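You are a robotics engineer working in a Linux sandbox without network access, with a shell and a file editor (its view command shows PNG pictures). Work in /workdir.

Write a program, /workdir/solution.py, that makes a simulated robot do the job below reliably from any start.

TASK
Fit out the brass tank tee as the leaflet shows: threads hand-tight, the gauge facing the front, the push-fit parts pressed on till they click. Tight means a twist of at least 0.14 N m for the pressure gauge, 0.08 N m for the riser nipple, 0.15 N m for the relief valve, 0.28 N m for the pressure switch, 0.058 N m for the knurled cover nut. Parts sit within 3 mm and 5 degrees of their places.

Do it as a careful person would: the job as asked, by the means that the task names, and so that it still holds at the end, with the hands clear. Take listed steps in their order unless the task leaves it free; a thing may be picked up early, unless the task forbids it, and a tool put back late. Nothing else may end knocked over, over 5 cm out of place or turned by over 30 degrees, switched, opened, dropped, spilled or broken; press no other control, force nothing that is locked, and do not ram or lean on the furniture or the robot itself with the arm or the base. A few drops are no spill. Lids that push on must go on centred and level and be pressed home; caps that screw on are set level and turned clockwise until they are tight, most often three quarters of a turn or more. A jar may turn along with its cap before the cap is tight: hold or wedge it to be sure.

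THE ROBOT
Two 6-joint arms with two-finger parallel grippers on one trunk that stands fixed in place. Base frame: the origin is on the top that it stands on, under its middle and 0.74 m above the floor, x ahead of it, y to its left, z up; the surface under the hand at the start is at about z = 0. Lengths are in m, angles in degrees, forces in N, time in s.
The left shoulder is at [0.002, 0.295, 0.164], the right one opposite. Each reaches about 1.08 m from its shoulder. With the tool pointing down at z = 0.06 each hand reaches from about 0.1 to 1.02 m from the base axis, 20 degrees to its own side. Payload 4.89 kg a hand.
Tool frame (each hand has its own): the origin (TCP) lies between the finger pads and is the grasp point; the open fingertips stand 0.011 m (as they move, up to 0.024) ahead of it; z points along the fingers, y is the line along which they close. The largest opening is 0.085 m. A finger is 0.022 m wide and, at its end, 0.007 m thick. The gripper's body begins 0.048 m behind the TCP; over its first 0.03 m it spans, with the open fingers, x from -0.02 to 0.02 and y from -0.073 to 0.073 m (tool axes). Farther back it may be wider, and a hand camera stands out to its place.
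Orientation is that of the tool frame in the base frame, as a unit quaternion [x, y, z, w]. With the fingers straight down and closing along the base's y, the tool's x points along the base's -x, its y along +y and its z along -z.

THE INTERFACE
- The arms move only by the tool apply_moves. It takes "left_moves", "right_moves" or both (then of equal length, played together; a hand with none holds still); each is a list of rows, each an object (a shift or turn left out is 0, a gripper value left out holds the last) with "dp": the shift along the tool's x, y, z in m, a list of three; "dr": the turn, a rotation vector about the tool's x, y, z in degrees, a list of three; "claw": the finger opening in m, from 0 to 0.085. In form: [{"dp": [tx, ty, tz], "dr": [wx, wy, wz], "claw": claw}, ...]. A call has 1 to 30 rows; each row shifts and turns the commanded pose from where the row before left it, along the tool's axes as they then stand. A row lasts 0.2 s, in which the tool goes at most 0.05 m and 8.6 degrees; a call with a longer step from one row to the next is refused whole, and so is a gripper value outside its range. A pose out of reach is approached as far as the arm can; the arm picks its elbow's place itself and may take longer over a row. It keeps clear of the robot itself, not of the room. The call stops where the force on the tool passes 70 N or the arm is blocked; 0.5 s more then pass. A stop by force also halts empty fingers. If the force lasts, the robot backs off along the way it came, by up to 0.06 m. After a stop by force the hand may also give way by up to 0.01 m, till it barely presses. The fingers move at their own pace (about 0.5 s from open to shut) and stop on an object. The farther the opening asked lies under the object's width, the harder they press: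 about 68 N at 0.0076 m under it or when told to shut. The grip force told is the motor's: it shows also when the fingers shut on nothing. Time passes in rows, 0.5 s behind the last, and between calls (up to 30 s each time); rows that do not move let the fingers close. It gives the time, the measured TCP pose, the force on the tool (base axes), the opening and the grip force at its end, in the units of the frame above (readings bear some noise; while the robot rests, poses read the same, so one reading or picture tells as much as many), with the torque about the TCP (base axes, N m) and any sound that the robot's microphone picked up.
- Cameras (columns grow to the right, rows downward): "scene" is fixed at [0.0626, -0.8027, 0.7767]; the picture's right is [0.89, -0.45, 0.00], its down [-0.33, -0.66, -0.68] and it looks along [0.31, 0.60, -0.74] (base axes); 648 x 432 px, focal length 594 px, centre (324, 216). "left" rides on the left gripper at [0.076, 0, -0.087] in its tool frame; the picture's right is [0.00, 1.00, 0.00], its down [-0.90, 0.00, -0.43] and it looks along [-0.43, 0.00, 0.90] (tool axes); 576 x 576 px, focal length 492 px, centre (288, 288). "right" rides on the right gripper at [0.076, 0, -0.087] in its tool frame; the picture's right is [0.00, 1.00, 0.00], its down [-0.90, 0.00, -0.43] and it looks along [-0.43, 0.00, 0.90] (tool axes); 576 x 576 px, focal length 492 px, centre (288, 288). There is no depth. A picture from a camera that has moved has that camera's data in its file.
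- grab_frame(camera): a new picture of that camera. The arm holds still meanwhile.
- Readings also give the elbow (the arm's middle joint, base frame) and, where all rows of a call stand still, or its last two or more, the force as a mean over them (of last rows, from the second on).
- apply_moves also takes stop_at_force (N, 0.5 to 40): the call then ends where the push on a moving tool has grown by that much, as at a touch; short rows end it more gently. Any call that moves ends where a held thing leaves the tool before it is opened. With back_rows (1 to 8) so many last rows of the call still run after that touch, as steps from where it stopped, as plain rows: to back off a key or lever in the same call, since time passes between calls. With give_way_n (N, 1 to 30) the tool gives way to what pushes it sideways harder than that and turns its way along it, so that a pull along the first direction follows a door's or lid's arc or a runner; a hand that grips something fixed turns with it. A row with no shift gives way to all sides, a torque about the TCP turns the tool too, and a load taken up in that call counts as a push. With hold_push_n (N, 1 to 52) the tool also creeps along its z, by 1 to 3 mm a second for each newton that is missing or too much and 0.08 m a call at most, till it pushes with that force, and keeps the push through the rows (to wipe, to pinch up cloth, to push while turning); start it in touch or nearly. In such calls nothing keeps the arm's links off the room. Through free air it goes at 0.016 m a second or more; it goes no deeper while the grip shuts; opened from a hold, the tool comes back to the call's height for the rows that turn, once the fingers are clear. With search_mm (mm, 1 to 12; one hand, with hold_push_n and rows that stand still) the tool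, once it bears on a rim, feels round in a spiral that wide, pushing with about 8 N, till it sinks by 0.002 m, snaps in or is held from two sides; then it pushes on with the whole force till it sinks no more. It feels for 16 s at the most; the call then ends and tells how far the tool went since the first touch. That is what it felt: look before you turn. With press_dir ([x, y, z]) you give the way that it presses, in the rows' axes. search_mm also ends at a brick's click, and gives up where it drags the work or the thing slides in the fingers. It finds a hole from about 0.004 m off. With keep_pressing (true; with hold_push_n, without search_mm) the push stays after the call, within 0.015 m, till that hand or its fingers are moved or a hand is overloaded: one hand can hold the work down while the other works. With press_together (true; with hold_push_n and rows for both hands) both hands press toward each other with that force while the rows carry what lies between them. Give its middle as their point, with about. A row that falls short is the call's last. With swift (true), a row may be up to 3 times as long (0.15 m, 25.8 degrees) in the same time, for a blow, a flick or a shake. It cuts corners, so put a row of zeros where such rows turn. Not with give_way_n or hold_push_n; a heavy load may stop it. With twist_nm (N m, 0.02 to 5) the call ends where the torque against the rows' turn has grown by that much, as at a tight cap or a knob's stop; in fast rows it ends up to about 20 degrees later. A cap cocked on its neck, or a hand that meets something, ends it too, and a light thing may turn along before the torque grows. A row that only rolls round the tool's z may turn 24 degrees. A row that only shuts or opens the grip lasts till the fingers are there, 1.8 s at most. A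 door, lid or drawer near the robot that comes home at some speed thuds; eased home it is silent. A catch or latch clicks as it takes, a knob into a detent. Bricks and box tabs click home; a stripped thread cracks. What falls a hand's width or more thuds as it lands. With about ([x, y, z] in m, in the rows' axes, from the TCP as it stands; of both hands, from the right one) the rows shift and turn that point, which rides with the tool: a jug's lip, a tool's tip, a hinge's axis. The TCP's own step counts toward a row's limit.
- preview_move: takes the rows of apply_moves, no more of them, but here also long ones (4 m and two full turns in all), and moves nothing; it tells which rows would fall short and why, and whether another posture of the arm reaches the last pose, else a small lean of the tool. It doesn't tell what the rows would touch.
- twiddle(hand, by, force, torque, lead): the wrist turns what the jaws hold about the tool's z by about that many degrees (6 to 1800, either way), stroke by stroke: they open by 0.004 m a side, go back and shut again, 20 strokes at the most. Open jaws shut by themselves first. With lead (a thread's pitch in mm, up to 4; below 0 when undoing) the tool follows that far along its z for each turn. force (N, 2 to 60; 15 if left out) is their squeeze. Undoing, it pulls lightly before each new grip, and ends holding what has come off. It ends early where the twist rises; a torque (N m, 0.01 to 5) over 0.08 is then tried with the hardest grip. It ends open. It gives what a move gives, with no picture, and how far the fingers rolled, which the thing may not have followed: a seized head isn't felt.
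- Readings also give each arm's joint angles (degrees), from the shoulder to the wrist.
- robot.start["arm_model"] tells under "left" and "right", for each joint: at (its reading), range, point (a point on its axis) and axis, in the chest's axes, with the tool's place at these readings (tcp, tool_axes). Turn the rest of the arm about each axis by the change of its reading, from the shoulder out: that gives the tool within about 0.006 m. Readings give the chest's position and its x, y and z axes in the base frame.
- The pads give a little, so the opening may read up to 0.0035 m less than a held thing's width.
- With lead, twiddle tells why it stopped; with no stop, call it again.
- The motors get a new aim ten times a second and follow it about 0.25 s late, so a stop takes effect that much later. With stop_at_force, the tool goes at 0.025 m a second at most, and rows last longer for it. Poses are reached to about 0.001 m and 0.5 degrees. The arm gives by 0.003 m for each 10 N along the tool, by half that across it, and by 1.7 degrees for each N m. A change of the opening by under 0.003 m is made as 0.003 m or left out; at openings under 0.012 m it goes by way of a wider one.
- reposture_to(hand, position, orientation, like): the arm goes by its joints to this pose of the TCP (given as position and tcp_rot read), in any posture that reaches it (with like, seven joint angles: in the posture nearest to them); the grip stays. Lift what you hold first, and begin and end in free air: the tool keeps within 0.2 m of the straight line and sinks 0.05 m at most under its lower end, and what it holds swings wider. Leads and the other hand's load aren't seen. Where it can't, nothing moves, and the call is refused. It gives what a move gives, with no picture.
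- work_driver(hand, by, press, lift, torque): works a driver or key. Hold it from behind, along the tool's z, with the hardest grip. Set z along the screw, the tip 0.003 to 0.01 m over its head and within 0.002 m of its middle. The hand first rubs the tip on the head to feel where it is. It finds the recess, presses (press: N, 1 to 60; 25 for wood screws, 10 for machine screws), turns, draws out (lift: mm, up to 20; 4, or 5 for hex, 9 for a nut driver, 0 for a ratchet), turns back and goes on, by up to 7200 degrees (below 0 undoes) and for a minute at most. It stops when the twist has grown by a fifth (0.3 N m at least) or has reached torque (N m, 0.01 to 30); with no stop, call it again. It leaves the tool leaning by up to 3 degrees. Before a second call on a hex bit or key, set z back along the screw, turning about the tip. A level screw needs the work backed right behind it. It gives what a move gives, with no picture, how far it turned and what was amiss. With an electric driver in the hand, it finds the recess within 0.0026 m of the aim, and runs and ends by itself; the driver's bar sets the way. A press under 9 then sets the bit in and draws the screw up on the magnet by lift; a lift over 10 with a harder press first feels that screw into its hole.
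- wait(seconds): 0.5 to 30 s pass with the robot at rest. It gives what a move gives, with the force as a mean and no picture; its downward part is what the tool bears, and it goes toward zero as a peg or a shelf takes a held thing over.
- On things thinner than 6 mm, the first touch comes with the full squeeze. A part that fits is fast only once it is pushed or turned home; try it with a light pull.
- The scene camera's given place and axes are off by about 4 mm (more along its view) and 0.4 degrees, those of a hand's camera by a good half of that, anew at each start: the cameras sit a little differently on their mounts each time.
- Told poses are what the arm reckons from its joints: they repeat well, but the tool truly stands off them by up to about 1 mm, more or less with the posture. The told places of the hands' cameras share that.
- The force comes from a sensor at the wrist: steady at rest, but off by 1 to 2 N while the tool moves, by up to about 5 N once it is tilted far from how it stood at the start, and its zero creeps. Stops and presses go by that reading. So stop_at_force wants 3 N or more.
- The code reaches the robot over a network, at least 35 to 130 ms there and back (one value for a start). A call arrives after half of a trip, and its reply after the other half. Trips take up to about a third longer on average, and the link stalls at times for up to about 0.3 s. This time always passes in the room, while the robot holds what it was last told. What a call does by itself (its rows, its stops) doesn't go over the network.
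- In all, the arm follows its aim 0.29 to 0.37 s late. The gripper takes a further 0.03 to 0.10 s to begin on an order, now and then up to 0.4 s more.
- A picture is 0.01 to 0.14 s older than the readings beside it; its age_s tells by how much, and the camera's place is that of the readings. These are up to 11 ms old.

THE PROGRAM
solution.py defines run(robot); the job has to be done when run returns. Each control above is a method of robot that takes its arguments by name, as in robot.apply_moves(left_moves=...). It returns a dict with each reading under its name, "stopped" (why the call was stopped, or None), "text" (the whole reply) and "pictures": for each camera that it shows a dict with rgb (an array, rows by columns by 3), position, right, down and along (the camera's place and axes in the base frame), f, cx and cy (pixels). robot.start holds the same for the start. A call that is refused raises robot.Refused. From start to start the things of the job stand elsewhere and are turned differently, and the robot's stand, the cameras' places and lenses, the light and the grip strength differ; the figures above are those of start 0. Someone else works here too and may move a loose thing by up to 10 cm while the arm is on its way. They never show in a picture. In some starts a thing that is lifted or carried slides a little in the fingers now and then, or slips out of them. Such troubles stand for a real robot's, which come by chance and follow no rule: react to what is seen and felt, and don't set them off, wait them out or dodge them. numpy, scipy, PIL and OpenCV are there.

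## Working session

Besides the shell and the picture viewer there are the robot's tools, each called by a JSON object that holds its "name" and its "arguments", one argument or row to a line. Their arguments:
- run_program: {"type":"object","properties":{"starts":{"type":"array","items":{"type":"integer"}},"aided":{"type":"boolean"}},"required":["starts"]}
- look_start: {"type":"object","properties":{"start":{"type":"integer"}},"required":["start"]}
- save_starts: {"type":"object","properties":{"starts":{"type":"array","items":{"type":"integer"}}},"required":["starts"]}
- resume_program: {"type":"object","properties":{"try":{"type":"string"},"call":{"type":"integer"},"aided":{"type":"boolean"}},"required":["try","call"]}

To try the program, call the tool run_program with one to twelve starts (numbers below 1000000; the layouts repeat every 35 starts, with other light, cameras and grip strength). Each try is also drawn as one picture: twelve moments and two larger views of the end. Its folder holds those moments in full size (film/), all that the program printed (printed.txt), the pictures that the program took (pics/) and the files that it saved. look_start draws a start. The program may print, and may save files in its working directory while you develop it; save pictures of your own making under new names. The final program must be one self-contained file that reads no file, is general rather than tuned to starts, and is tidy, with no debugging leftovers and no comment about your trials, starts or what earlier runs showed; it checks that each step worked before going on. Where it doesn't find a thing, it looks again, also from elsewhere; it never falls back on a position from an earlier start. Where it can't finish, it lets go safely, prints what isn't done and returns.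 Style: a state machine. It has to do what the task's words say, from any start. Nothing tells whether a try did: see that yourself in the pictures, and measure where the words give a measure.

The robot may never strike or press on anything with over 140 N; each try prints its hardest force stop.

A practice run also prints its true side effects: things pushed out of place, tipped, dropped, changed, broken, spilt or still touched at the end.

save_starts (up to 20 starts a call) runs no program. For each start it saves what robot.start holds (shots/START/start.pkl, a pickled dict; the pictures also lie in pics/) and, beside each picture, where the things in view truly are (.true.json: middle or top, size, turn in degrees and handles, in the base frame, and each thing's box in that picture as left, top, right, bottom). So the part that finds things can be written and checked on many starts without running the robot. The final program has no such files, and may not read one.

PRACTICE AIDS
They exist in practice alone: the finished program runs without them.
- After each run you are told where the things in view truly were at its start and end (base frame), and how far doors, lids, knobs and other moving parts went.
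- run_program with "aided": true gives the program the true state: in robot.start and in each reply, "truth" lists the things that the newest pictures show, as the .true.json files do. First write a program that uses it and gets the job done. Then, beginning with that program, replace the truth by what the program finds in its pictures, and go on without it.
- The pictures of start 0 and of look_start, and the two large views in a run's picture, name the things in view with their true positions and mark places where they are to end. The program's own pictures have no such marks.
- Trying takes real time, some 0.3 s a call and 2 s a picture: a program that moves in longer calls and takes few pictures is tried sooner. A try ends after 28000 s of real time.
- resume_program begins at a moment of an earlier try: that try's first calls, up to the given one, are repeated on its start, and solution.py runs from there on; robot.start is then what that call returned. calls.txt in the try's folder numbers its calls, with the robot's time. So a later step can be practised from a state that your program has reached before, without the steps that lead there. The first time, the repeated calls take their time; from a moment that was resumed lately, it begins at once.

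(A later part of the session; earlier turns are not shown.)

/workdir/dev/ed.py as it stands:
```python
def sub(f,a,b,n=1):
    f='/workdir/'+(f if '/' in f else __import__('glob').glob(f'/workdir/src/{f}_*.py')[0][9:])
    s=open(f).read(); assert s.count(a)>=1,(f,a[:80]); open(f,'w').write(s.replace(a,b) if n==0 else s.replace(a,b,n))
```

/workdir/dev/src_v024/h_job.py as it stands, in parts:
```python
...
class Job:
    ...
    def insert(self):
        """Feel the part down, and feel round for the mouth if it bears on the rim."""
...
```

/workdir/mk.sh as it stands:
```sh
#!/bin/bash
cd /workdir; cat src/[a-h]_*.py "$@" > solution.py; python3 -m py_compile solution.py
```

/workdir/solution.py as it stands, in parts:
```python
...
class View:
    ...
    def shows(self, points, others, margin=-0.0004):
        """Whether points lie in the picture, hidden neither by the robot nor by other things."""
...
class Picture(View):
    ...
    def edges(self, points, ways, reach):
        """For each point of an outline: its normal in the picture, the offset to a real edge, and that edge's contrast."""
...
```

```bash
cd /workdir; cat src/e_vision.py
```

```text
# ---------------------------------------------------------------- seeing

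# Spans of lightness, blueness and redness, as logarithms relative to the bench's wood.
TINTS = {
    'brass': ((-2.2, 0.3), (-2.0, -0.3), (-0.2, 0.55)),
    'grey': ((-1.4, 0.6), (0.14, 0.6), (-0.3, 0.0)),
    'dark': ((-4.0, -0.7), (0.05, 0.7), (-0.35, 0.08)),
    'drab': ((-4.0, 0.6), (0.12, 0.7), (-0.35, 0.03)),
    'blue': ((-3.0, 0.1), (0.52, 2.0), (-1.0, 0.05)),
    'red': ((-2.2, 0.1), (-0.7, 0.3), (0.55, 1.5)),
}
COOL = {'grey', 'dark', 'drab'}
# How far a fit may be expected to move a pose: along x, y, z in m and about them in degrees.
UPRIGHT = (0.01, 0.01, 0.0001, 0.05, 0.05, 15)
TIPPED = (0.01, 0.01, 0.001, 6, 6, 15)
FALLEN = (0.01, 0.01, 0.003, 8, 8, 15)
SEATED = (0.0015, 0.0015, 0.0001, 0.05, 0.05, 8)
GRIPPED = (0.002, 0.0003, 0.0007, 0.1, 0.1, 0.1)
SLID = (0.003, 0.0003, 0.006, 0.1, 0.1, 0.1)
SWUNG = (0.005, 0.0003, 0.006, 0.5, 8, 0.3)
ROLLED = (0.0005, 0.0005, 0.0005, 0.3, 0.3, 8)
MOUNTING = (0.002, 0.002, 0.004, 0.3, 0.3, 0.3)
LABEL = np.array([(x, y, 0) for x, y in product(np.linspace(-0.0095, 0.0095, 39), repeat=2) if np.hypot(x, y) < 0.0096])
HINT, SURE = 0.27, 0.42  # likenesses: worth a closer look, and taken as found


def sample(image, pixels):
    flat = np.asarray(pixels, np.float32).reshape(-1, 2)
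    rows = np.resize(flat, (-(-len(flat) // 1024), 1024, 2))
    values = cv2.remap(image, rows, None, cv2.INTER_LINEAR, borderMode=cv2.BORDER_REPLICATE)
    return values.reshape(-1, *image.shape[2:])[:len(flat)].reshape(pixels.shape[:-1] + image.shape[2:])


class View:
    """What a hand's camera can see while its arm has the given joints."""

    def __init__(self, hand, joints):
        lens = hand.cell.robot.start['pictures'][hand.name]
        self.focal, self.centre = lens['f'], np.array([lens['cx'], lens['cy']]) - 0.5
        self.hand, self.told = hand, hand.arm.forward(joints)[0][0] @ CAMERA_MOUNT
        self.balls, self.radii = hand.balls(joints)

    @property
    def pose(self):
        return self.told @ self.hand.mount

    @property
    def eye(self):
        return self.pose[:3, 3]

    def project(self, points):
        local = (points - self.eye) @ self.pose[:3, :3]
        return local[..., :2] / np.maximum(local[..., 2:], 1e-3) * self.focal + self.centre

    def frames(self, pixels):
        return (np.abs(pixels - self.centre) < self.centre - 4).all(-1)

    def shows(self, points, others, margin=-0.0004):
        """Whether points lie in the picture, hidden neither by the robot nor by other things."""
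        balls, radii, rays = self.balls[0] - self.eye, self.radii + 0.0015, points - self.eye
        along = unit(rays) @ balls.T
        inside = radii ** 2 - (balls ** 2).sum(1) + along ** 2
        enter = along - np.sqrt(np.abs(inside))
        hidden = (inside > 0) & (enter > 0.02) & (enter < np.linalg.norm(rays, axis=1)[:, None])
        return self.frames(self.project(points)) & ~hidden.any(1) & others.in_sight(self.eye, points, -margin)


class Picture(View):
    """A picture from a hand's camera as the robot stands now."""

    def __init__(self, hand, data=None):
        super().__init__(hand, hand.joints)
        data = data or hand.cell.call('grab_frame', camera=hand.name)['pictures'][hand.name]
        self.image = cv2.GaussianBlur(data['rgb'].astype(np.float32), (0, 0), 0.6)
        self.told = shift(*data['position'])
        self.told[:3, :3] = Rotation.from_matrix(np.c_[data['right'], data['down'], data['along']]).as_matrix()
        balls, radii = hand.other.balls(hand.other.joints)
        self.balls, self.radii = np.concatenate([self.balls, balls], axis=1), np.r_[self.radii, radii]

    @property
    @lru_cache(6)
    def tints(self):
        """For each colour, how well each pixel fits it, from 0 to 1. Glare passes for brass."""
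        smooth = cv2.GaussianBlur(self.image, (0, 0), 0.8)
        red, green, blue = np.log(smooth + 8).transpose(2, 0, 1)
        traits = np.stack([(red + green) / 2, blue - (red + green) / 2, red - green], axis=2)
        wood = traits[(np.abs(traits[..., 1:] - [-0.38, 0.17]) < [0.2, 0.15]).all(2)]
        if len(wood):
            traits -= np.median(wood[wood[:, 0] >= np.median(wood[:, 0])], axis=0)
        traits[..., 1] += np.interp(traits[..., 0], (-2.0, -0.5, 0.0, 0.3), (0.25, 0, 0, -0.35)) * (traits[..., 1] < 0.05)
        maps = {}
        for name, spans in TINTS.items():
            low, high = np.float32(spans).T
            maps[name] = np.clip(0.5 + (np.minimum(traits - low, high - traits) / np.float32([0.4, 0.16, 0.1])).min(2), 0, 1)
        glare = np.clip(np.maximum((smooth[..., 0] - 234) / 18, (traits[..., 0] - 0.18) / 0.12), 0, 0.8)
        maps['brass'] = cv2.morphologyEx(np.maximum(maps['brass'], glare), cv2.MORPH_CLOSE, np.ones((3, 3)))
        return maps

    def spots(self, colour, height, spacing):
        """Grid points at a height on which the picture shows a colour."""
        pixels = 2.0 * np.argwhere(self.tints[colour][::2, ::2] > 0.7)[:, ::-1]
        rays = np.c_[(pixels - self.centre) / self.focal, np.ones(len(pixels))] @ self.pose[:3, :3].T
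        rays = rays[unit(rays)[:, 2] < -0.25]
        points = self.eye + rays * (height - self.eye[2]) / rays[:, 2:]
        return np.unique(np.round(points * [1, 1, 0] / spacing), axis=0) * spacing + height * Z

    def colouring(self, shape, poses, others=None):
        """How well the colours agree with a shape at each pose, up to 1; its colour all around it counts against it."""
        total, weight = np.zeros(len(poses)), np.full(len(poses), 1e-9)
        views = np.einsum('nji,nj->ni', poses[:, :3, :3], self.eye - poses[:, :3, 3]) - shape.middle
        bearing = (views @ BEARINGS.T).argmax(1)
        for colour in shape.looks.keys() & TINTS.keys():
            points, normals, showing = shape.looks[colour]
            # Upright faces mirror the bench, which spoils a cool colour.
            facing = showing[bearing] * (np.clip(poses[:, 2, :3] @ normals.T, 0.15, 1) if colour in ('grey', 'drab', 'blue') else 1)
            placed = points @ poses[:, :3, :3].transpose(0, 2, 1) + poses[:, None, :3, 3]
            pixels = self.project(placed)
            shown = self.frames(pixels) if others is None else self.shows(placed.reshape(-1, 3), others).reshape(facing.shape)
            damping = np.sqrt(facing.sum(1) + 2)
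            total += (facing * shown * (2 * sample(self.tints[colour], pixels) - 1)).sum(1) / damping
            weight += (facing * np.where(shown, 1, 0.5)).sum(1) / damping
        centres = poses[:, :3, :3] @ shape.middle + poses[:, :3, 3]
        ring = self.project(centres[:, None] + 0.7 * shape.size * RING[::4, :2] @ self.pose[:3, :2].T)
        return total / weight - 0.6 * (sample(self.tints[shape.colour], ring) * self.frames(ring)).mean(1)

    def outline(self, shape, pose, others):
        """The points and directions of a shape's edges that the picture shows."""
        distance = np.linalg.norm(apply(pose, shape.middle) - self.eye)
        points, ways = shape.outline(apply(inverse(pose), self.eye), max(3 * distance / self.focal, shape.size / 120))
        points, ways = apply(pose, points), ways @ pose[:3, :3].T
        shown = self.shows(points, others)
        return points[shown], ways[shown]

    def edges(self, points, ways, reach):
        """For each point of an outline: its normal in the picture, the offset to a real edge, and that edge's contrast."""
        pixels = self.project(points)
        along = unit(self.project(points + 1e-4 * ways) - pixels)
        normals = along[:, ::-1] * [1, -1]
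        offsets = np.arange(-reach - 1.5, reach + 1.6, 0.5)
        line = pixels[:, None] + normals[:, None] * offsets[:, None]
        profile = sum(sample(self.image, line + k * along[:, None]) for k in (-1, 0, 1)) / 3
        slope = np.linalg.norm(profile[:, 4:] - profile[:, :-4], axis=2)
        before, here, after, offsets = slope[:, :-2], slope[:, 1:-1], slope[:, 2:], offsets[3:-3]
        contrast = here / (profile[:, 3:-3].mean(2) + 25) * ((here > before) & (here >= after))
        best = np.arange(len(points)), (np.sqrt(contrast) * np.exp(-(offsets / reach) ** 2)).argmax(1)
        finer = 0.25 * (before - after)[best] / np.minimum((before - 2 * here + after)[best], -1e-6)
        return normals, offsets[best[1]] + np.clip(finer, -0.25, 0.25), contrast[best]

    def leverage(self, points, normals, frame):
        """Pixels that outline points move along their normals for a unit of each of a frame's six freedoms."""
        moved = [apply(frame @ nudge(step) @ inverse(frame), points) for step in 1e-4 * np.eye(6)]
        return ((self.project(np.array(moved)) - self.project(points)) * normals).sum(2).T / 1e-4

    def support(self, shape, pose, others):
        """The share of a shape's outline on which the picture has an edge."""
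        points, ways = self.outline(shape, pose, others)
        if len(points) < 12:
            return 0.0
        _, offsets, contrast = self.edges(points, ways, 4)
        return np.mean(np.exp(-(offsets / 1.5) ** 2) * np.clip(contrast / 0.15, 0, 1))

    def likeness(self, shape, pose, others):
        """How surely the picture shows a shape at a pose, from 0 to 1: by edges and colours, or by very clear edges alone."""
        support, colouring = self.support(shape, pose, others), self.colouring(shape, pose[None], others)[0]
        return support * max(np.sqrt(max(colouring + 0.25, 0) / 1.25), 0.55 * support)

    def confirms(self, shape, pose, others):
        """Whether a shape shows where it is expected, even if in shade or glare."""
        return self.likeness(shape, pose, others) > HINT or self.support(shape, pose, others) > SURE


def fit(shape, pose, pictures, others, spread, slack, axes=np.eye(4), calibrate=False):
    """Move a shape, by up to about slack, till its outline lies on edges; with calibrate, the camera's mount too."""
    frame = shift(*apply(pose, shape.middle) - axes[:3, 3]) @ axes
    hand, state, fitted = pictures[0].hand, np.zeros(12), pose
    stiffness = np.diag(1 / np.r_[spread, MOUNTING if calibrate else np.full(6, 1e-9)] ** 2)
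    state[6:] = calibrate * deviation(np.eye(4), hand.mount)
    widest = slack * pictures[0].focal / np.linalg.norm(frame[:3, 3] - pictures[0].eye)
    for reach in np.geomspace(max(widest, 4), 2.5, 6):
        rows, offsets, weights = [], [], []
        for picture in pictures:
            points, ways = picture.outline(shape, fitted, others)
            if len(points):
                normals, offset, contrast = picture.edges(points, ways, reach)
                rows.append(np.c_[picture.leverage(points, normals, frame), -picture.leverage(points, normals, picture.pose)])
                offsets.append(offset)
                weights.append(np.clip(contrast / 0.25, 0, 1) * min(1, 60 / len(points)))
        if not rows:
            break
        rows, offsets, weights, step = np.concatenate(rows), np.concatenate(offsets), np.concatenate(weights), np.zeros(12)
        for _ in range(6):
            weighted = rows.T * weights / (1 + ((offsets - rows @ step) / (0.3 * reach)) ** 2) ** 2
            step = np.linalg.solve(weighted @ rows + stiffness, weighted @ offsets - stiffness @ state)
        state += step
        fitted = frame @ nudge(state[:6]) @ inverse(frame) @ pose
        if calibrate:
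            hand.mount = nudge(state[6:])
    return fitted @ turn(Z, -deviation(pose, fitted)[5]) if shape.plain else fitted


def refit(shape, pose, picture, others, spread, slack, axes=np.eye(4)):
    """The better of a narrow and a wide fit."""
    fits = [fit(shape, pose, [picture], others, spread, reach, axes) for reach in (slack / 4, slack)]
    return max(fits, key=lambda fitted: picture.likeness(shape, fitted, others))


def fit_heading(shape, pose, picture, others, spread, reach):
    """A pose turned about its own axis, by up to about reach, to where it fits best."""
    fits = [fit(shape, pose @ turn(Z, yaw), [picture], others, spread, 0.003) for yaw in range(-reach, reach + 1, 10)]
    return max(fits, key=lambda fitted: picture.support(shape, fitted, others) + picture.likeness(shape, fitted, others)
               - 0.15 * abs(deviation(pose, fitted)[5]) / reach)


def fit_label(shape, pose, picture, others):
    """An upright pose turned till the pale writing on its top runs as it should; as it was if none shows."""
    blue = sample(picture.image[..., 2], picture.project(apply(pose, LABEL + shape.corners[:, 2].max() * Z)))
    ink = np.clip(np.interp(blue, np.percentile(blue, (60, 96)), (-0.25, 0.75)), 1e-6, 1)
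    elongations = []
    for _ in range(2):
        (thin, long), axes = np.linalg.eigh(np.cov(LABEL[:, :2].T, aweights=ink))
        across = LABEL[:, :2] @ axes[:, 0]
        ink = np.where(np.abs(across - np.average(across, weights=ink)) < 0.003, ink, 1e-6)
        elongations.append(np.sqrt(long / thin))
    if elongations[0] < 2.3:
        return pose
    ahead = pose @ turn(Z, wrap(np.degrees(np.arctan2(axes[1, 0], axes[0, 0])) - 0.7, 180))
    either = [ahead, ahead @ turn(Z, 180)]
    return either[np.argmax([picture.support(shape, way, others) + picture.likeness(shape, way, others) for way in either] - np.array([0, 0.06]))]


def fit_in_hand(shape, hold, picture, others):
    """The pose of a held part: as it was gripped, a little slid, or, if neither shows, slid far or swung between the pads."""
    tool = picture.hand.measured

    def attempt(sunk, swing, spread, slack, handicap):
        start = tool @ shift(z=sunk) @ turn(Y, swing) @ hold
        pose = refit(shape, start, picture, others, spread, slack, tool)
        return picture.likeness(shape, pose, others) - handicap, picture.support(shape, pose, others), pose

    fits = [attempt(0, 0, GRIPPED, 0.003, 0), attempt(0.007, 0, SLID, 0.008, 0.06), *(attempt(sunk, 0, SWUNG, 0.008, 0.08) for sunk in (0, 0.007))]
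    if max(fits, key=itemgetter(0))[1] < 0.46:
        fits += [attempt(sunk, swing, SWUNG, 0.006, 0.1 + 0.003 * abs(swing))
                 for sunk, swing in product((-0.004, 0.003, 0.01, 0.016), range(-30, 31, 15))]
    return max(fits, key=itemgetter(0))[2]


def spun(shape, pose, picture, others, spread):
    """A sided shape turned about its axis, and end for end if it lies, to where it fits best."""
    middle = shift(z=shape.middle[2])
    ends = [np.eye(4)] + [middle @ turn(X, 180) @ inverse(middle)] * int(abs(pose[2, 2]) < 0.3)
    poses = np.array([pose @ end @ turn(Z, yaw) for end in ends for yaw in range(0, 360, 6)])
    lowest = (poses[:, 2, :3] @ shape.corners.T).min(1) + poses[:, 2, 3]
    best = (picture.colouring(shape, poses) - (lowest < -0.004)).argmax()
    return max(pose, fit(shape, poses[best], [picture], others, spread, 0.003), key=lambda p: picture.likeness(shape, p, others))


def guesses(shape, rests, yaws, picture, others, allowed):
    """Rough poses at which the colours of a picture agree with a shape in one of its rests."""
    spacing, anchor = min(shape.size / 9, 0.015), shape.looks[shape.colour][0].mean(0)
    alike = Shape(ROOM[1:2] + [s for s in others.solids if s.colour == shape.colour or {s.colour, shape.colour} <= COOL])
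    poses = []
    for rest in rests:
        spots = picture.spots(shape.colour, apply(rest, anchor)[2], spacing)
        ground = spots * [1, 1, 0] + apply(rest, shape.corners)[:, 2].min() * Z
        spots = spots[allowed(spots) & (others.distances(ground).min(0) < 0.002)]
        behind = picture.eye + (spots - picture.eye) * picture.eye[2] / (picture.eye[2] - spots[:, 2:])
        spots = spots[picture.shows(spots, others, 0.004) & picture.shows(behind, alike, 0.004)]
        for yaw in (0,) if shape.plain and abs(rest[2, 2]) > 0.99 else yaws:
            turned = turn(Z, yaw) @ rest
            poses.append(np.tile(turned, (len(spots), 1, 1)))
            poses[-1][:, :3, 3] += spots - apply(turned, anchor)
    poses = np.concatenate(poses)
    if not len(poses):
        return []
    scores = np.concatenate([picture.colouring(shape, poses[k:k + 2000]) for k in range(0, len(poses), 2000)])
    centres, rough = poses[:, :3, :3] @ anchor + poses[:, :3, 3], []
    for count in (6, 2, 2, 2, 2):
        if scores.max() < -0.15:
            break
        here = np.flatnonzero(np.linalg.norm(centres - centres[scores.argmax()], axis=1) < min(shape.size, 0.1) / 2)
        here = here[np.argsort(-scores[here])]
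        firsts = np.sort(np.unique(poses[here, 2, :3].round(2), axis=0, return_index=True)[1])
        rough += list(poses[here[firsts[:count]]])
        scores[here] = -1
    for index, pose in enumerate(rough):
        for scale in (1, 1, 0.5, 0.3):
            centre, steps = shift(*apply(pose, anchor)), scale * NEIGHBOURS * [spacing / 2, spacing / 2, 0.4 * (yaws[1] - yaws[0])]
            near = np.array([shift(x, y) @ centre @ turn(Z, yaw) @ inverse(centre) @ pose for x, y, yaw in steps])
            rough[index] = pose = near[picture.colouring(shape, near).argmax()]
    return rough


def sightings(shape, poses, picture, others):
    """Rough poses fitted to the edges of a picture: (likeness, pose), the best first."""
    found = []
    for pose in poses:
        spread = UPRIGHT if abs(pose[2, 2]) > 0.99 else TIPPED
        pose = refit(shape, pose, picture, others, spread, min(shape.size / 6, 0.022))
        found.append(spun(shape, pose, picture, others, spread) if shape.sided else pose)
    return ranked(shape, found, [picture], others)


def agreed(shape, poses, pictures, others):
    """Poses, and those that lie also end for end, fitted to pictures from several sides at once."""
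    middles = [shift(*apply(pose, shape.corners).mean(0)) for pose in poses]
    turned = [middle @ turn(Z, 180) @ inverse(middle) @ pose for middle, pose in zip(middles, poses) if abs(pose[2, 2]) < 0.5]
    return ranked(shape, [fit(shape, pose, pictures, others, FALLEN, 0.006) for pose in (*poses, *turned)], pictures, others)


def ranked(shape, poses, pictures, others):
    """(Likeness, pose) for those of the poses that are distinct and not inside another thing, the best first."""
    found, skin = [], shape.skin(shape.size / 12)[0]
    for pose in poses:
        distinct = all(np.abs(apply(pose - other, skin)).max() > 0.001 for _, other in found)
        sunk = (others.distances(apply(pose, skin)).min(0) < -0.0055).mean()
        if distinct and sunk < (0.35 if pose[2, 2] > 0.99 else 0.1):  # an upright part may stand in a hole
            shares = np.array([picture.shows(apply(pose, skin), others).mean() for picture in pictures])
            found.append((np.mean([picture.likeness(shape, pose, others) for picture in pictures] * np.minimum(shares / 0.5, 1)), pose))
    return sorted(found, key=lambda sighting: -sighting[0])
```

```bash
cd /workdir; cat src/g_find.py; cat dev/spy.py dev/drop.py dev/wrong.py dev/f1.py dev/fuzz.py
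```

```text
# ---------------------------------------------------------------- finding

ANY_WAY, FACING = range(0, 360, 20), range(-30, 31, 10)


def look(cell, points, distance, others, hands=None, yaws=range(0, 360, 30), avoid=()):
    """A picture from a place that shows as many of the points as can be, and not from the places in avoid."""
    target, options = points.mean(0), []
    scales = (1.0, 1.35) if distance < 0.4 else (1.0, 0.8)
    for hand in hands or cell.hands:
        stances = [*product(yaws, (10, -10, -25, 28), scales), *product(yaws, (-70, -50, 28), (1.1, 1.9) if distance < 0.25 else ())]
        turns = [turn(Z, yaw) @ DOWN @ turn(Y, tilt) @ CAMERA_MOUNT for yaw, tilt, _ in stances]
        poses = [shift(*target) @ shift(*-camera[:3, 3]) @ camera @ shift(z=-distance * stance[2]) @ inverse(CAMERA_MOUNT)
                 for camera, stance in zip(turns, stances)]
        joints = hand.arm.solve(np.array(poses))
        for index in np.flatnonzero(hand.room(joints, TRAVEL_GAP, alone=True) >= 0):
            view, (_, tilt, scale) = View(hand, joints[index]), stances[index]
            shown = view.shows(points, others, 0.002).mean()
            effort = np.abs(joints[index] - hand.joints) @ [1, 0.5, 0.5, 0.3, 0.3, 0.2] + 300 * np.linalg.norm(target - hand.arm.foot)
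            stale = sum(np.linalg.norm(view.eye - eye) < 0.5 * distance for eye in avoid)
            if shown > 0:
                options.append((shown - effort / 1500 - abs(tilt) / 300 - 0.4 * abs(scale - 1) - 0.4 * stale, view, joints[index]))
    options.sort(key=lambda option: -option[0])
    for _, view, joints in islice((option for option in options if option[1].hand.can_pan(option[2])), 8):
        with suppress(Setback):
            view.hand.travel(view.told @ inverse(CAMERA_MOUNT), sight=np.linspace(view.eye, target, 12))
            return Picture(view.hand)
    return None


def on_bench(cell, points):
    tee = cell.things['tee'].pose
    flat = points[:, :2] if tee is None else apply(inverse(tee), points)[:, :2]
    low, high = ((0.0, -0.7), (0.75, 0.7)) if tee is None else BENCH
    return ((flat > low) & (flat < high)).all(1)


def sweep(cell, near, distance, album):
    """The album's pictures, then new ones till all the bench that can be seen has been, outward from near."""
    unseen = np.array(list(product(np.arange(-0.1, 0.71, 0.03), np.arange(-0.9, 0.9, 0.03), [0.012])))
    unseen = unseen[on_bench(cell, unseen) & (cell.scenery().distances(unseen)[1:].min(0) > 0.008)]
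    for index in range(len(album) + 30):
        if index >= len(album):
            if not len(unseen):
                return
            apart = np.linalg.norm(unseen[:, None] - unseen, axis=2)
            worth = np.exp(-(apart / (0.4 * distance)) ** 2).sum(1) ** 0.5 / (0.3 + np.linalg.norm(unseen - near, axis=1))
            apart = apart[worth.argmax()]
            picture = look(cell, unseen[apart < 0.45 * distance], distance, cell.scenery())
            unseen = unseen[apart > (0.04 if picture else 0.1)]
            if picture is None:
                continue
            album.append(picture)
        picture = album[min(index, len(album) - 1)]
        yield picture
        near_enough = np.linalg.norm(unseen - picture.eye, axis=1) < 1.35 * distance
        unseen = unseen[~(near_enough & picture.shows(unseen, cell.scenery(), 0.012))]


def around(shape, pose):
    return [shift(*step) @ pose for step in NEIGHBOURS[::3] * min(shape.size / 25, 0.015)]


def locate(cell, thing, rests, yaws=ANY_WAY, shape=None, album=None, distances=(0.52, 0.33), likely=()):
    """Find a thing: likely places and pictures of the bench give hints, and close looks at each hint decide. Returns whether it was found."""
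    shape, others, refuted = shape or thing.shape, cell.scenery(thing), []
    near = thing.fell if thing.fell is not None else thing.pose[:3, 3] if thing.pose is not None else 0.35 * X
    sides, likely = 1 if thing.fell is None else 3, [pose for pose in (*likely, thing.pose) if pose is not None]
    for hand in cell.hands:
        if hand.opening < 0.08 and hand.room(hand.joints, CLOSE_GAP, 0.085)[0] > 0:
            hand.grip(0.085)

    def seen(picture, *hints):
        rough = guesses(shape, rests, yaws, picture, others, lambda points: on_bench(cell, points))
        return sightings(shape, [*hints, *rough], picture, others)

    def hints():
        yield from ((SURE, pose) for pose in likely)
        for distance, pictures in zip(distances, ([] if album is None else album, [])):
            for picture in sweep(cell, near, distance, pictures):
                yield from seen(picture)

    for likeness, pose in hints():
        centre, pictures, pool = apply(pose, shape.middle), [], []
        if likeness < HINT or sum(np.linalg.norm(centre - spot) < 0.015 for spot in refuted) >= 1 + (likeness > SURE):
            continue
        if len(refuted) >= 20:
            break
        refuted.append(centre)
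        for _ in range(sides + 2):
            points = apply(pose, shape.skin(shape.size / 7)[0])
            close = look(cell, points[points[:, 2] > 0.004], np.clip(1.15 * shape.size, 0.22, 0.6), others, avoid=[p.eye for p in pictures])
            if close is None and likeness > SURE and thing.pose is None:
                thing.pose = pose
                raise Setback(f'the {thing.name} cannot be seen from close by')
            found = seen(close, *likely, *around(shape, pose)) if close else []
            if not found or found[0][0] < HINT:
                break
            if np.linalg.norm(apply(found[0][1] - pose, shape.middle)) > max(0.015, shape.size / 4 * (sides > 1)):
                likeness, pose = found[0]
                pictures, pool = [], []
                continue
            pictures.append(close)
            pool += [pose for _, pose in found[:5]]
            likeness, pose = (agreed(shape, pool, pictures[-sides:], others) or found if sides > 1 else found)[0]
            if likeness > SURE and len(pictures) >= sides:
                thing.pose, thing.sure, thing.seen = pose, True, close
                return True
    return False


def calibrate(hand):
    """Learn how a hand's camera sits from pictures of the tee taken all round it. Returns the tee's pose."""
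    cell, tee = hand.cell, hand.cell.things['tee']
    others, pictures = cell.scenery(tee), []
    points = apply(tee.pose @ shift(y=-0.04 * hand.arm.side, z=0.078), 0.02 * RING[::8] * [1, 4, 0])
    for yaw, distance in zip((0, 90, 180, 270), (0.21, 0.34, 0.21, 0.24)):
        pictures.append(look(cell, points, distance, others, [hand], (yaw, yaw - 20, yaw + 20)))
    pictures, pose = [picture for picture in pictures if picture], tee.pose
    if len(pictures) >= 3:
        for slack in (0.006, 0.002):
            pose = fit(tee.shape, pose, pictures, others, UPRIGHT, slack, calibrate=True)
        if np.median([picture.support(tee.shape, pose, others) for picture in pictures]) > SURE:
            return pose
    hand.mount = np.eye(4)
    raise Setback(f'the {hand.name} camera could not be checked on the tee')


def survey(cell, album):
    """Find the tee, the leaflet and the racks, calibrate the cameras, and then place the racks' parts exactly."""
    things, level = cell.things, [np.eye(4)]
    loaded = {name: Shape(SHAPES[name].solids + [solid for part, slot in slots.items() for solid in SHAPES[part].placed(slot)], colour)
              for name, (colour, slots) in RACKS.items()}

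    def stock(name):
        for part, slot in RACKS[name][1].items():
            things[part].pose, things[part].sure = things[name].pose @ slot, True

    for name in ('tee', 'leaflet', *RACKS):
        if not things[name].sure and not locate(cell, things[name], level, FACING, loaded.get(name), album):
            raise Setback(f'the {name} was not found')
        if name in RACKS:
            stock(name)
    poses = [calibrate(hand) for hand in cell.hands]
    things['tee'].pose = poses[0] @ nudge(deviation(*poses) / 2)
    for name, (_, slots) in RACKS.items():
        rack, others = things[name], cell.scenery(things[name], *map(things.get, slots))
        fits = [fit(loaded[name], shift(*step) @ rack.pose, [rack.seen], others, UPRIGHT, 0.004) for step in 0.005 * NEIGHBOURS[::3]]
        rack.pose = fits[np.argmax([rack.seen.support(loaded[name], pose, others) for pose in fits])]
        stock(name)


def usual_rests(cell, thing):
    """How a part may be found: standing, or lying if it is apt to; once it has fallen, any way up and on any flat top."""
    if thing.fell is None:
        return thing.shape.rests[:6 if thing.shape.sided else 1]
    tops = {round(solid.pose[2, 3] + solid.half[2], 4) for solid in cell.scenery(thing).solids[len(ROOM):]
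            if solid.sharp and solid.half[:2].min() > 0.025 and solid.pose[2, 2] > 0.99}
    return [shift(z=top) @ rest for top in {0, *tops} for rest in thing.shape.rests]


def track(cell, thing, hand):
    """Check in a new picture that a thing is still where it was, and better its pose. Returns the picture."""
    picture, others, shape = Picture(hand), cell.scenery(thing), thing.shape
    spread = UPRIGHT if abs(thing.pose[2, 2]) > 0.99 else TIPPED
    pose = refit(shape, thing.pose, picture, others, spread, 0.006)
    if picture.likeness(shape, pose, others) < SURE:
        fits = [fit(shape, start, [picture], others, spread, 0.002) for start in around(shape, thing.pose)]
        pose = max(pose, *fits, key=lambda fitted: picture.likeness(shape, fitted, others) + 0.5 * picture.support(shape, fitted, others)
                   - 15 * np.linalg.norm(apply(fitted - thing.pose, shape.middle)))
    if not picture.confirms(shape, pose, others):
        thing.sure = False
        raise Setback(f'the {thing.name} is no longer where it was')
    thing.pose = fit_label(shape, pose, picture, others) if shape.labelled and pose[2, 2] > 0.99 else pose
    return picture


# ================================================================ development logging (not part of the final program)
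import pickle, time
np.set_printoptions(precision=4, suppress=True, linewidth=200)
LOG = open('log.txt', 'w'); T0 = time.time(); KNOWN = {}; PICS = []; JOB = []; SAID = set()
TRUE = {'pressure gauge':'gauge','riser nipple':'nipple','relief valve':'relief','pressure switch':'switch','switch cover':'cover','knurled cover nut':'nut',
        'push-fit ball valve':'valve','blue pipe stub':'pipe','push-fit end cap':'cap','leaflet':'leaflet'}
def say(*a):
    LOG.write(' '.join(str(x) for x in a) + '\n'); LOG.flush()
def tr(k):
    t = KNOWN.get(k); return f"true {t['centre']} y{wrap(t['yaw'] + 90):.0f} t{t['tilt']} z{t['foot_top_z'][0]}" if t else ''
def ps(p):
    return None if p is None else f"{(p[:3, 3] * 1000).round(1)} y{heading(p):.1f} up{p[2, :3].round(2)}"
def wrapped(owner, name):
    def deco(f):
        old = owner[name] if isinstance(owner, dict) else getattr(owner, name)
        new = lambda *a, **k: f(old, *a, **k)
        new.__name__ = name
        owner.__setitem__(name, new) if isinstance(owner, dict) else setattr(owner, name, new)
    return deco
G = globals()
@wrapped(Cell, 'call')
def _(old, cell, tool, **k):
    r = old(cell, tool, **k)
    for t in r.get('truth') or []:
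        if t['name'] in TRUE: KNOWN[TRUE[t['name']]] = t
    if tool == 'reposture_to': say('    reposture', k['hand'], r['stopped'], r[k['hand'] + '_joint angles'])
    if tool == 'apply_moves':
        h = 'left' if 'left_moves' in k else 'right'; o = {a: b for a, b in k.items() if not a.endswith('moves')}
        extra = [l for l in r['text'].split('\n') if l.startswith(('heard', 'stops so', 'the left tool', 'the right tool'))]
        if 'out of reach' in r['text'] or 'blocked' in (r['stopped'] or ''): say('    !!', [l for l in r['text'].split('\n') if 'out of reach' in l or 'blocked' in l], r['left_joint angles'], r['right_joint angles'], r[h+'_grip_width'])
        extra = [l for l in extra if l not in SAID or l.startswith('heard')]; SAID.update(extra)
        o.pop('press_dir', None)
        if 'twist_nm' in o: o['twist_nm'] = round(o['twist_nm'], 2)
        if 'search_mm' in o: o = {'search': o['hold_push_n']}; extra = [l for l in r['text'].split('\n') if 'left_' not in l and 'right_' not in l and not l.startswith(('t:', 'chest', 'stops so', 'stopped'))]
        if r['stopped'] or extra or 'search' in o or 'hold_push_n' in o or 'twist_nm' in o:
            say('    .', h[0], o, f"p{r[h+'_position']} r{r[h+'_joint angles'][6]} F{r[h+'_ft_force']} M{r[h+'_moment'][2]} w{r[h+'_grip_width']}", (r['stopped'] or '').split('hand): ')[-1][:40], extra or '')
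    return r
@wrapped(Picture, '__init__')
def _(old, self, hand, data=None):
    cell = hand.cell
    data = data or cell.call('grab_frame', camera=hand.name)['pictures'][hand.name]
    old(self, hand, data); self.n = len(PICS); job = JOB[0] if JOB else None
    PICS.append(dict(hand=hand.name, pic={**data, 'rgb': cv2.imencode('.jpg', data['rgb'][..., ::-1], [cv2.IMWRITE_JPEG_QUALITY, 97, cv2.IMWRITE_JPEG_SAMPLING_FACTOR, cv2.IMWRITE_JPEG_SAMPLING_FACTOR_444])[1]},
                     reply={k: v for k, v in cell.reply.items() if k not in ('pictures', 'arm_model', 'text')}, mounts=[h.mount for h in cell.hands], known=dict(KNOWN),
                     things={k: (t.pose, t.hold) for k, t in cell.things.items()}, state=job and (job.now, job.steps and job.step.part)))
@wrapped(G, 'sightings')
def _(old, shape, poses, picture, *a):
    t = time.time(); r = old(shape, poses, picture, *a)
    name = next((k for k, s in SHAPES.items() if s is shape), 'rack')
    if r and r[0][0] > 0.15: say('    see', name, picture.n, [f'{l:.2f} {(p[:2, 3] * 1000).round().astype(int)}' for l, p in r[:3] if l > 0.15], f'{time.time() - t:.1f}s')
    return r
@wrapped(G, 'refit')
def _(old, shape, pose, picture, others, spread, slack, axes=np.eye(4)):
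    p = old(shape, pose, picture, others, spread, slack, axes)
    if JOB[0].now not in ('look_around', 'find'):
        d = deviation(shift(*pose[:3, 3] - axes[:3, 3]) @ axes, p @ inverse(pose) @ shift(*pose[:3, 3] - axes[:3, 3]) @ axes)
        say('    fit', picture.n, f'L{picture.likeness(shape, p, others):.2f} s{picture.support(shape, p, others):.2f}', (d[:3] * 1000).round(1), d[3:].round(1), ps(p), tr(JOB[0].step.part))
    return p
@wrapped(G, 'fit_heading')
def _(old, shape, pose, picture, others, spread, reach):
    p = old(shape, pose, picture, others, spread, reach); say('    heading', picture.n, f's{picture.support(shape, p, others):.2f}', ps(p), tr(JOB[0].step.part)); return p
@wrapped(G, 'fit_in_hand')
def _(old, shape, hold, picture, others):
    JOB[0].now = 'find'; p = old(shape, hold, picture, others); JOB[0].now = 'carry'; d = deviation(np.eye(4), inverse(picture.hand.measured) @ p @ inverse(hold))
    say('    inhand', picture.n, f'L{picture.likeness(shape, p, others):.2f} s{picture.support(shape, p, others):.2f}', (d[:3] * 1000).round(1), d[3:].round(1), ps(p), tr(JOB[0].step.part)); return p
@wrapped(G, 'locate')
def _(old, cell, thing, *a, **k):
    r = old(cell, thing, *a, **k); say('  located' if r else '  NOT FOUND', thing.name, r and thing.seen.n, ps(thing.pose), tr(thing.name)); return r
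@wrapped(G, 'calibrate')
def _(old, hand):
    r = old(hand); d = deviation(np.eye(4), hand.mount); say('  calibrated', hand.name, (d[:3] * 1000).round(1), d[3:].round(2), ps(r)); return r
@wrapped(G, "fit_label")
def _(old, shape, pose, picture, others):
    p = old(shape, pose, picture, others); say("    label", picture.n, f"{heading(pose):.1f} ->", ps(p), tr("relief")); return p
for name in [n for n, f in vars(Job).items() if callable(f) and f.__code__.co_argcount == 1 and n not in ('run', 'lower', 'go_on', 'front_view')]:
    @wrapped(Job, name)
    def _(old, job, name=name):
        if name == 'pick': say('  plan', job.plan.final, 'grip', ps(job.plan.grip), 'goal', ps(job.plan.goal))
        job.now = name; say(name, job.steps and job.step.part, job.plan and job.hand.name, f"t={job.cell.reply['t']:.0f} real={time.time() - T0:.0f}",
                            f'lag{job.lag:.1f} h{job.height * 1000:.1f} w{job.hand.opening:.4f}' if job.plan and job.steps and job.thing.hold is not None else '')
        try: return old(job)
        except Setback as e: say('SETBACK', name, e, job.plan and f'w{job.hand.opening}', job.steps and tr(job.step.part)); raise
def run(robot):
    job = Job(robot); job.now = 'start'; JOB.append(job)
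    try: job.run()
    finally:
        say('END', {k: tr(k) for k in KNOWN})
        pickle.dump(dict(start={k: v for k, v in robot.start.items()}, pics=PICS), open('pics.pkl', 'wb'))

# practice drops: each part is let go once on its way; the job then goes on as usual
LIMIT = 9000; DROPPED = set(); RNG = []; OPEN = []; WHICH = None
@wrapped(Cell, 'call')
def _(old, cell, tool, **k):
    if time.time() - T0 > LIMIT: say('TIME IS UP'); raise TimeoutError
    if OPEN and tool == 'apply_moves':
        rows = k.get('left_moves') or k['right_moves']; rows[max(0, len(rows) - 4)]['claw'] = OPEN.pop()
    return old(cell, tool, **k)
@wrapped(Hand, 'run')
def _(old, hand, legs):
    if hand.load and hand.load.name not in DROPPED and legs and (WHICH is None or hand.load.name in WHICH):
        RNG[:] = RNG or [np.random.default_rng(int(hand.cell.robot.start['pictures']['left']['rgb'].sum()))]
        DROPPED.add(hand.load.name); cut = RNG[0].integers(1, sum(map(len, legs)) + 1); part = []
        for leg in legs:
            if cut > 0: part.append(leg[:cut]); cut -= len(leg)
        tail = part[-1][-8:]; part[-1] = part[-1][:-8]
        old(hand, [p for p in part if len(p)])
        load, hand.load = hand.load, None; OPEN.append(min(0.085, hand.opening + 0.012)); old(hand, [tail]); say('DROP', load.name, ps(hand.pose))
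        hand.cell.call('wait', seconds=1); hand.load = load; hand.grip(0)
        return
    return old(hand, legs)
@wrapped(G, 'agreed')
def _(old, shape, poses, pictures, others):
    t = time.time(); r = old(shape, poses, pictures, others)
    say('    agreed', [p.n for p in pictures], [f'{l:.2f} {ps(p)}' for l, p in r[:2]], f'{time.time() - t:.1f}s'); return r

# practice: first fittings are put on askew
DONE = set()
for name in ('start_thread', 'slide_on'):
    @wrapped(Job, name)
    def _(old, job):
        if job.step.part in WRONG and job.step.part not in DONE:
            DONE.add(job.step.part); goal = job.plan.goal; job.plan.goal = goal @ turn(Z, WRONG[job.step.part])
            job.hand.line(shift(z=0.05) @ job.plan.goal @ inverse(job.thing.hold), 0.01)
            try: return old(job)
            finally: job.plan.goal = goal
        return old(job)
@wrapped(Job, 'release')
def _(old, job):
    if job.step.part in LOOSEN and job.step not in job.fitted:
        job.turn_part(-22, 2, 1.0); job.let_go(job.plan.goal); job.hand.line(shift(z=0.075) @ job.hand.pose, 0.02); job.fitted.append(job.step)
        return job.go_on
    if job.step.part == 'switch' and job.step not in job.fitted: job.cell.jolted = bool(LOOSEN)
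    return old(job)
WRONG, LOOSEN = {}, ()
run0 = run
def run(robot):
    global WRONG, LOOSEN
    if abs(robot.start['right_position'][1] + 0.7853) < 0.0003: WRONG = {'gauge': 10, 'relief': -10, 'valve': 12}
    elif abs(robot.start['right_position'][1] + 0.2405) < 0.0003: WRONG, LOOSEN = {'switch': -8, 'valve': -12}, ('gauge', 'relief')
    run0(robot)
from off2 import *
# f1.py RUN part npose lo hi : how the true pose (stored at picture npose) fares in pictures lo..hi
run,name=sys.argv[1:3]; npose,lo,hi=map(int,sys.argv[3:6])
true=data(run)['pics'][npose]['things'][name][0]
for n in range(lo,hi+1):
    cell,P=pic(run,n); t=cell.things[name]; t.fell=true[:3,3]; O=cell.scenery(t); S=t.shape
    vis=P.shows(apply(true,S.skin(S.size/12)[0]),O).mean()
    if vis<.5: continue
    f=fit(S,true,[P],O,FALLEN,.004); t0=time.time()
    g=guesses(S,usual_rests(cell,t),ANY_WAY,P,O,lambda p:on_bench(cell,p)); t1=time.time()
    def dist(p): return KDTree(apply(f,S.skin(S.size/20)[0])).query(apply(p,S.skin(S.size/12)[0]))[0].mean()*1000
    s=sightings(S,g,P,O)
    print(n,f'd{np.linalg.norm(P.eye-true[:3,3]):.2f} vis{vis:.1f} true L{P.likeness(S,f,O):.2f} s{P.support(S,f,O):.2f} c{P.colouring(S,f[None],O)[0]:.2f} | guesses',len(g),f'{min(map(dist,g),default=-1):.0f}mm {t1-t0:.0f}s |',[f'{l:.2f}/{dist(p):.0f}' for l,p in s[:3]],flush=True)
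"""fuzz.py seeds... : one part lies where it fell; plan till it can be picked for fitting."""
import sys; A0=sys.argv[1:]; sys.argv=sys.argv[:1]; __name__='x'; exec(open('psim.py').read())
PARTS=[s.part for s in STEPS]
def fallen(seed):
    rng=np.random.default_rng(seed); i,W=world(str(seed%35)); k=PARTS[seed%9]; seats={'tee':W['tee']}
    for s in STEPS:
        seats[s.part]=seats[s.base]@shift(*s.seat)
        if s.part==k: break
        W[s.part]=seats[s.part]
    sh=SHAPES[k]; O=Shape(ROOM[1:]+[s for n,p in W.items() if n!=k for s in SHAPES[n].placed(p)]); skin=sh.skin(sh.size/25)[0]
    rests=[r for r in sh.rests if apply(r,sh.middle)[2]<.6*sh.size*(.62 if k not in('nut','cap','cover') else 1)]
    while True:
        u=rng.uniform(0,1); xy=(1-u)*W[k][:2,3]+u*seats[k][:2,3]+rng.normal(size=2)*.06
        r=turn(Z,rng.uniform(0,360))@rests[rng.integers(len(rests))]; r=shift(*xy-apply(r,sh.middle)[:2])@r
        for rack in RACKS:
            if (np.abs(apply(inverse(W[rack]),[*xy,0])[:2])<SHAPES[rack].half[0,:2]-.015).all():
                p=shift(z=.0375)@r
                if O.distances(apply(p,skin)).min()>-.0007: W[k]=p; return i,W,k
        way=unit(np.r_[rng.normal(size=2),0])
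        for d in np.arange(0,.1,.001):
            p=shift(*way*d)@r
            if O.distances(apply(p,skin)).min()>.0005 and (np.abs(apply(inverse(W['tee']),p[:3,3])[0])<.3): W[k]=p; return i,W,k
def quick(cell,thing,*a,**k): thing.pose,thing.sure=cell.robot.W[thing.name],True; return True
m.locate=quick; m.PATIENCE=9
class F(J):
    def look_around(s):
        for n,p in s.cell.robot.W.items(): s.cell.things[n].pose,s.cell.things[n].sure=p,True
        for hand in s.cell.hands: hand.grip(.085); hand.unfold(); hand.park()
        s.surveyed=True; s.thing.fell=s.thing.pose[:3,3]; return s.find
    def pick(s):
        if s.plan.final: s.ok=True; return None
        return super().pick()
    def choose_grip(s):
        try: return super().choose_grip()
        except Setback: s.tries[s.step.part]+=4; raise
def case(seed):
    i,W,k=fallen(seed); LOGS.clear(); r=Fake(i,dict(W)); t=time.time(); r.job=job=F(r); job.ok=False; job.steps=[s for s in STEPS if s.part==k]; globals()['JOB']=job
    try: job.run()
    except AssertionError as e: LOGS.append(f'{job.now} {e}')
    out=[l.replace(k,'').replace('[ ','[') for n,l in enumerate(LOGS) if l not in LOGS[:n] and not l.startswith('Not')]
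    rel=(inverse(W['tee'])@W[k]@np.r_[SHAPES[k].middle,1])[:3]
    return f"{seed} {'ok' if job.ok else 'FAIL'} {k} {rel.round(2)} up{W[k][2,:3].round(1)} cpu{time.time()-t:.0f} n{job.tries[k]}"+(f' gap{r.worst[:3]}' if r.worst[0]<-.001 and r.worst[1]!='look_around' else '')+' '+' '.join(out)
for a in A0:
    for seed in (range(*map(int,a.split(':'))) if ':' in a else [int(a)]): print(case(seed),flush=True)
```

```bash
cd /workdir; cp -r src dev/src_v050; python3 - <<'E'
import sys; sys.path.insert(0,'dev')
from ed import sub
sub('a','from collections import Counter\n','''"""Fit out the brass tank tee as its leaflet shows.

The hand cameras find things by fitting models of the kit to colours and edges. The arms move on ways that are
checked against what has been found. Job, at the end of the file, is the state machine: it finds, picks, carries,
fits and checks one part after the other, and recovers from whatever goes wrong on the way.
"""
from collections import Counter
''')
E
./mk.sh; head -12 solution.py; wc solution.py; ls runs | tail -3
```

```text
"""Fit out the brass tank tee as its leaflet shows.

The hand cameras find things by fitting models of the kit to colours and edges. The arms move on ways that are
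checked against what has been found. Job, at the end of the file, is the state machine: it finds, picks, carries,
fits and checks one part after the other, and recovers from whatever goes wrong on the way.
"""
from collections import Counter
from contextlib import suppress
from dataclasses import dataclass
from functools import cache, cached_property, lru_cache
from itertools import chain, islice, product
from operator import itemgetter
 1819 11968 98764 solution.py
049_start432
049_start439
049_start445
```

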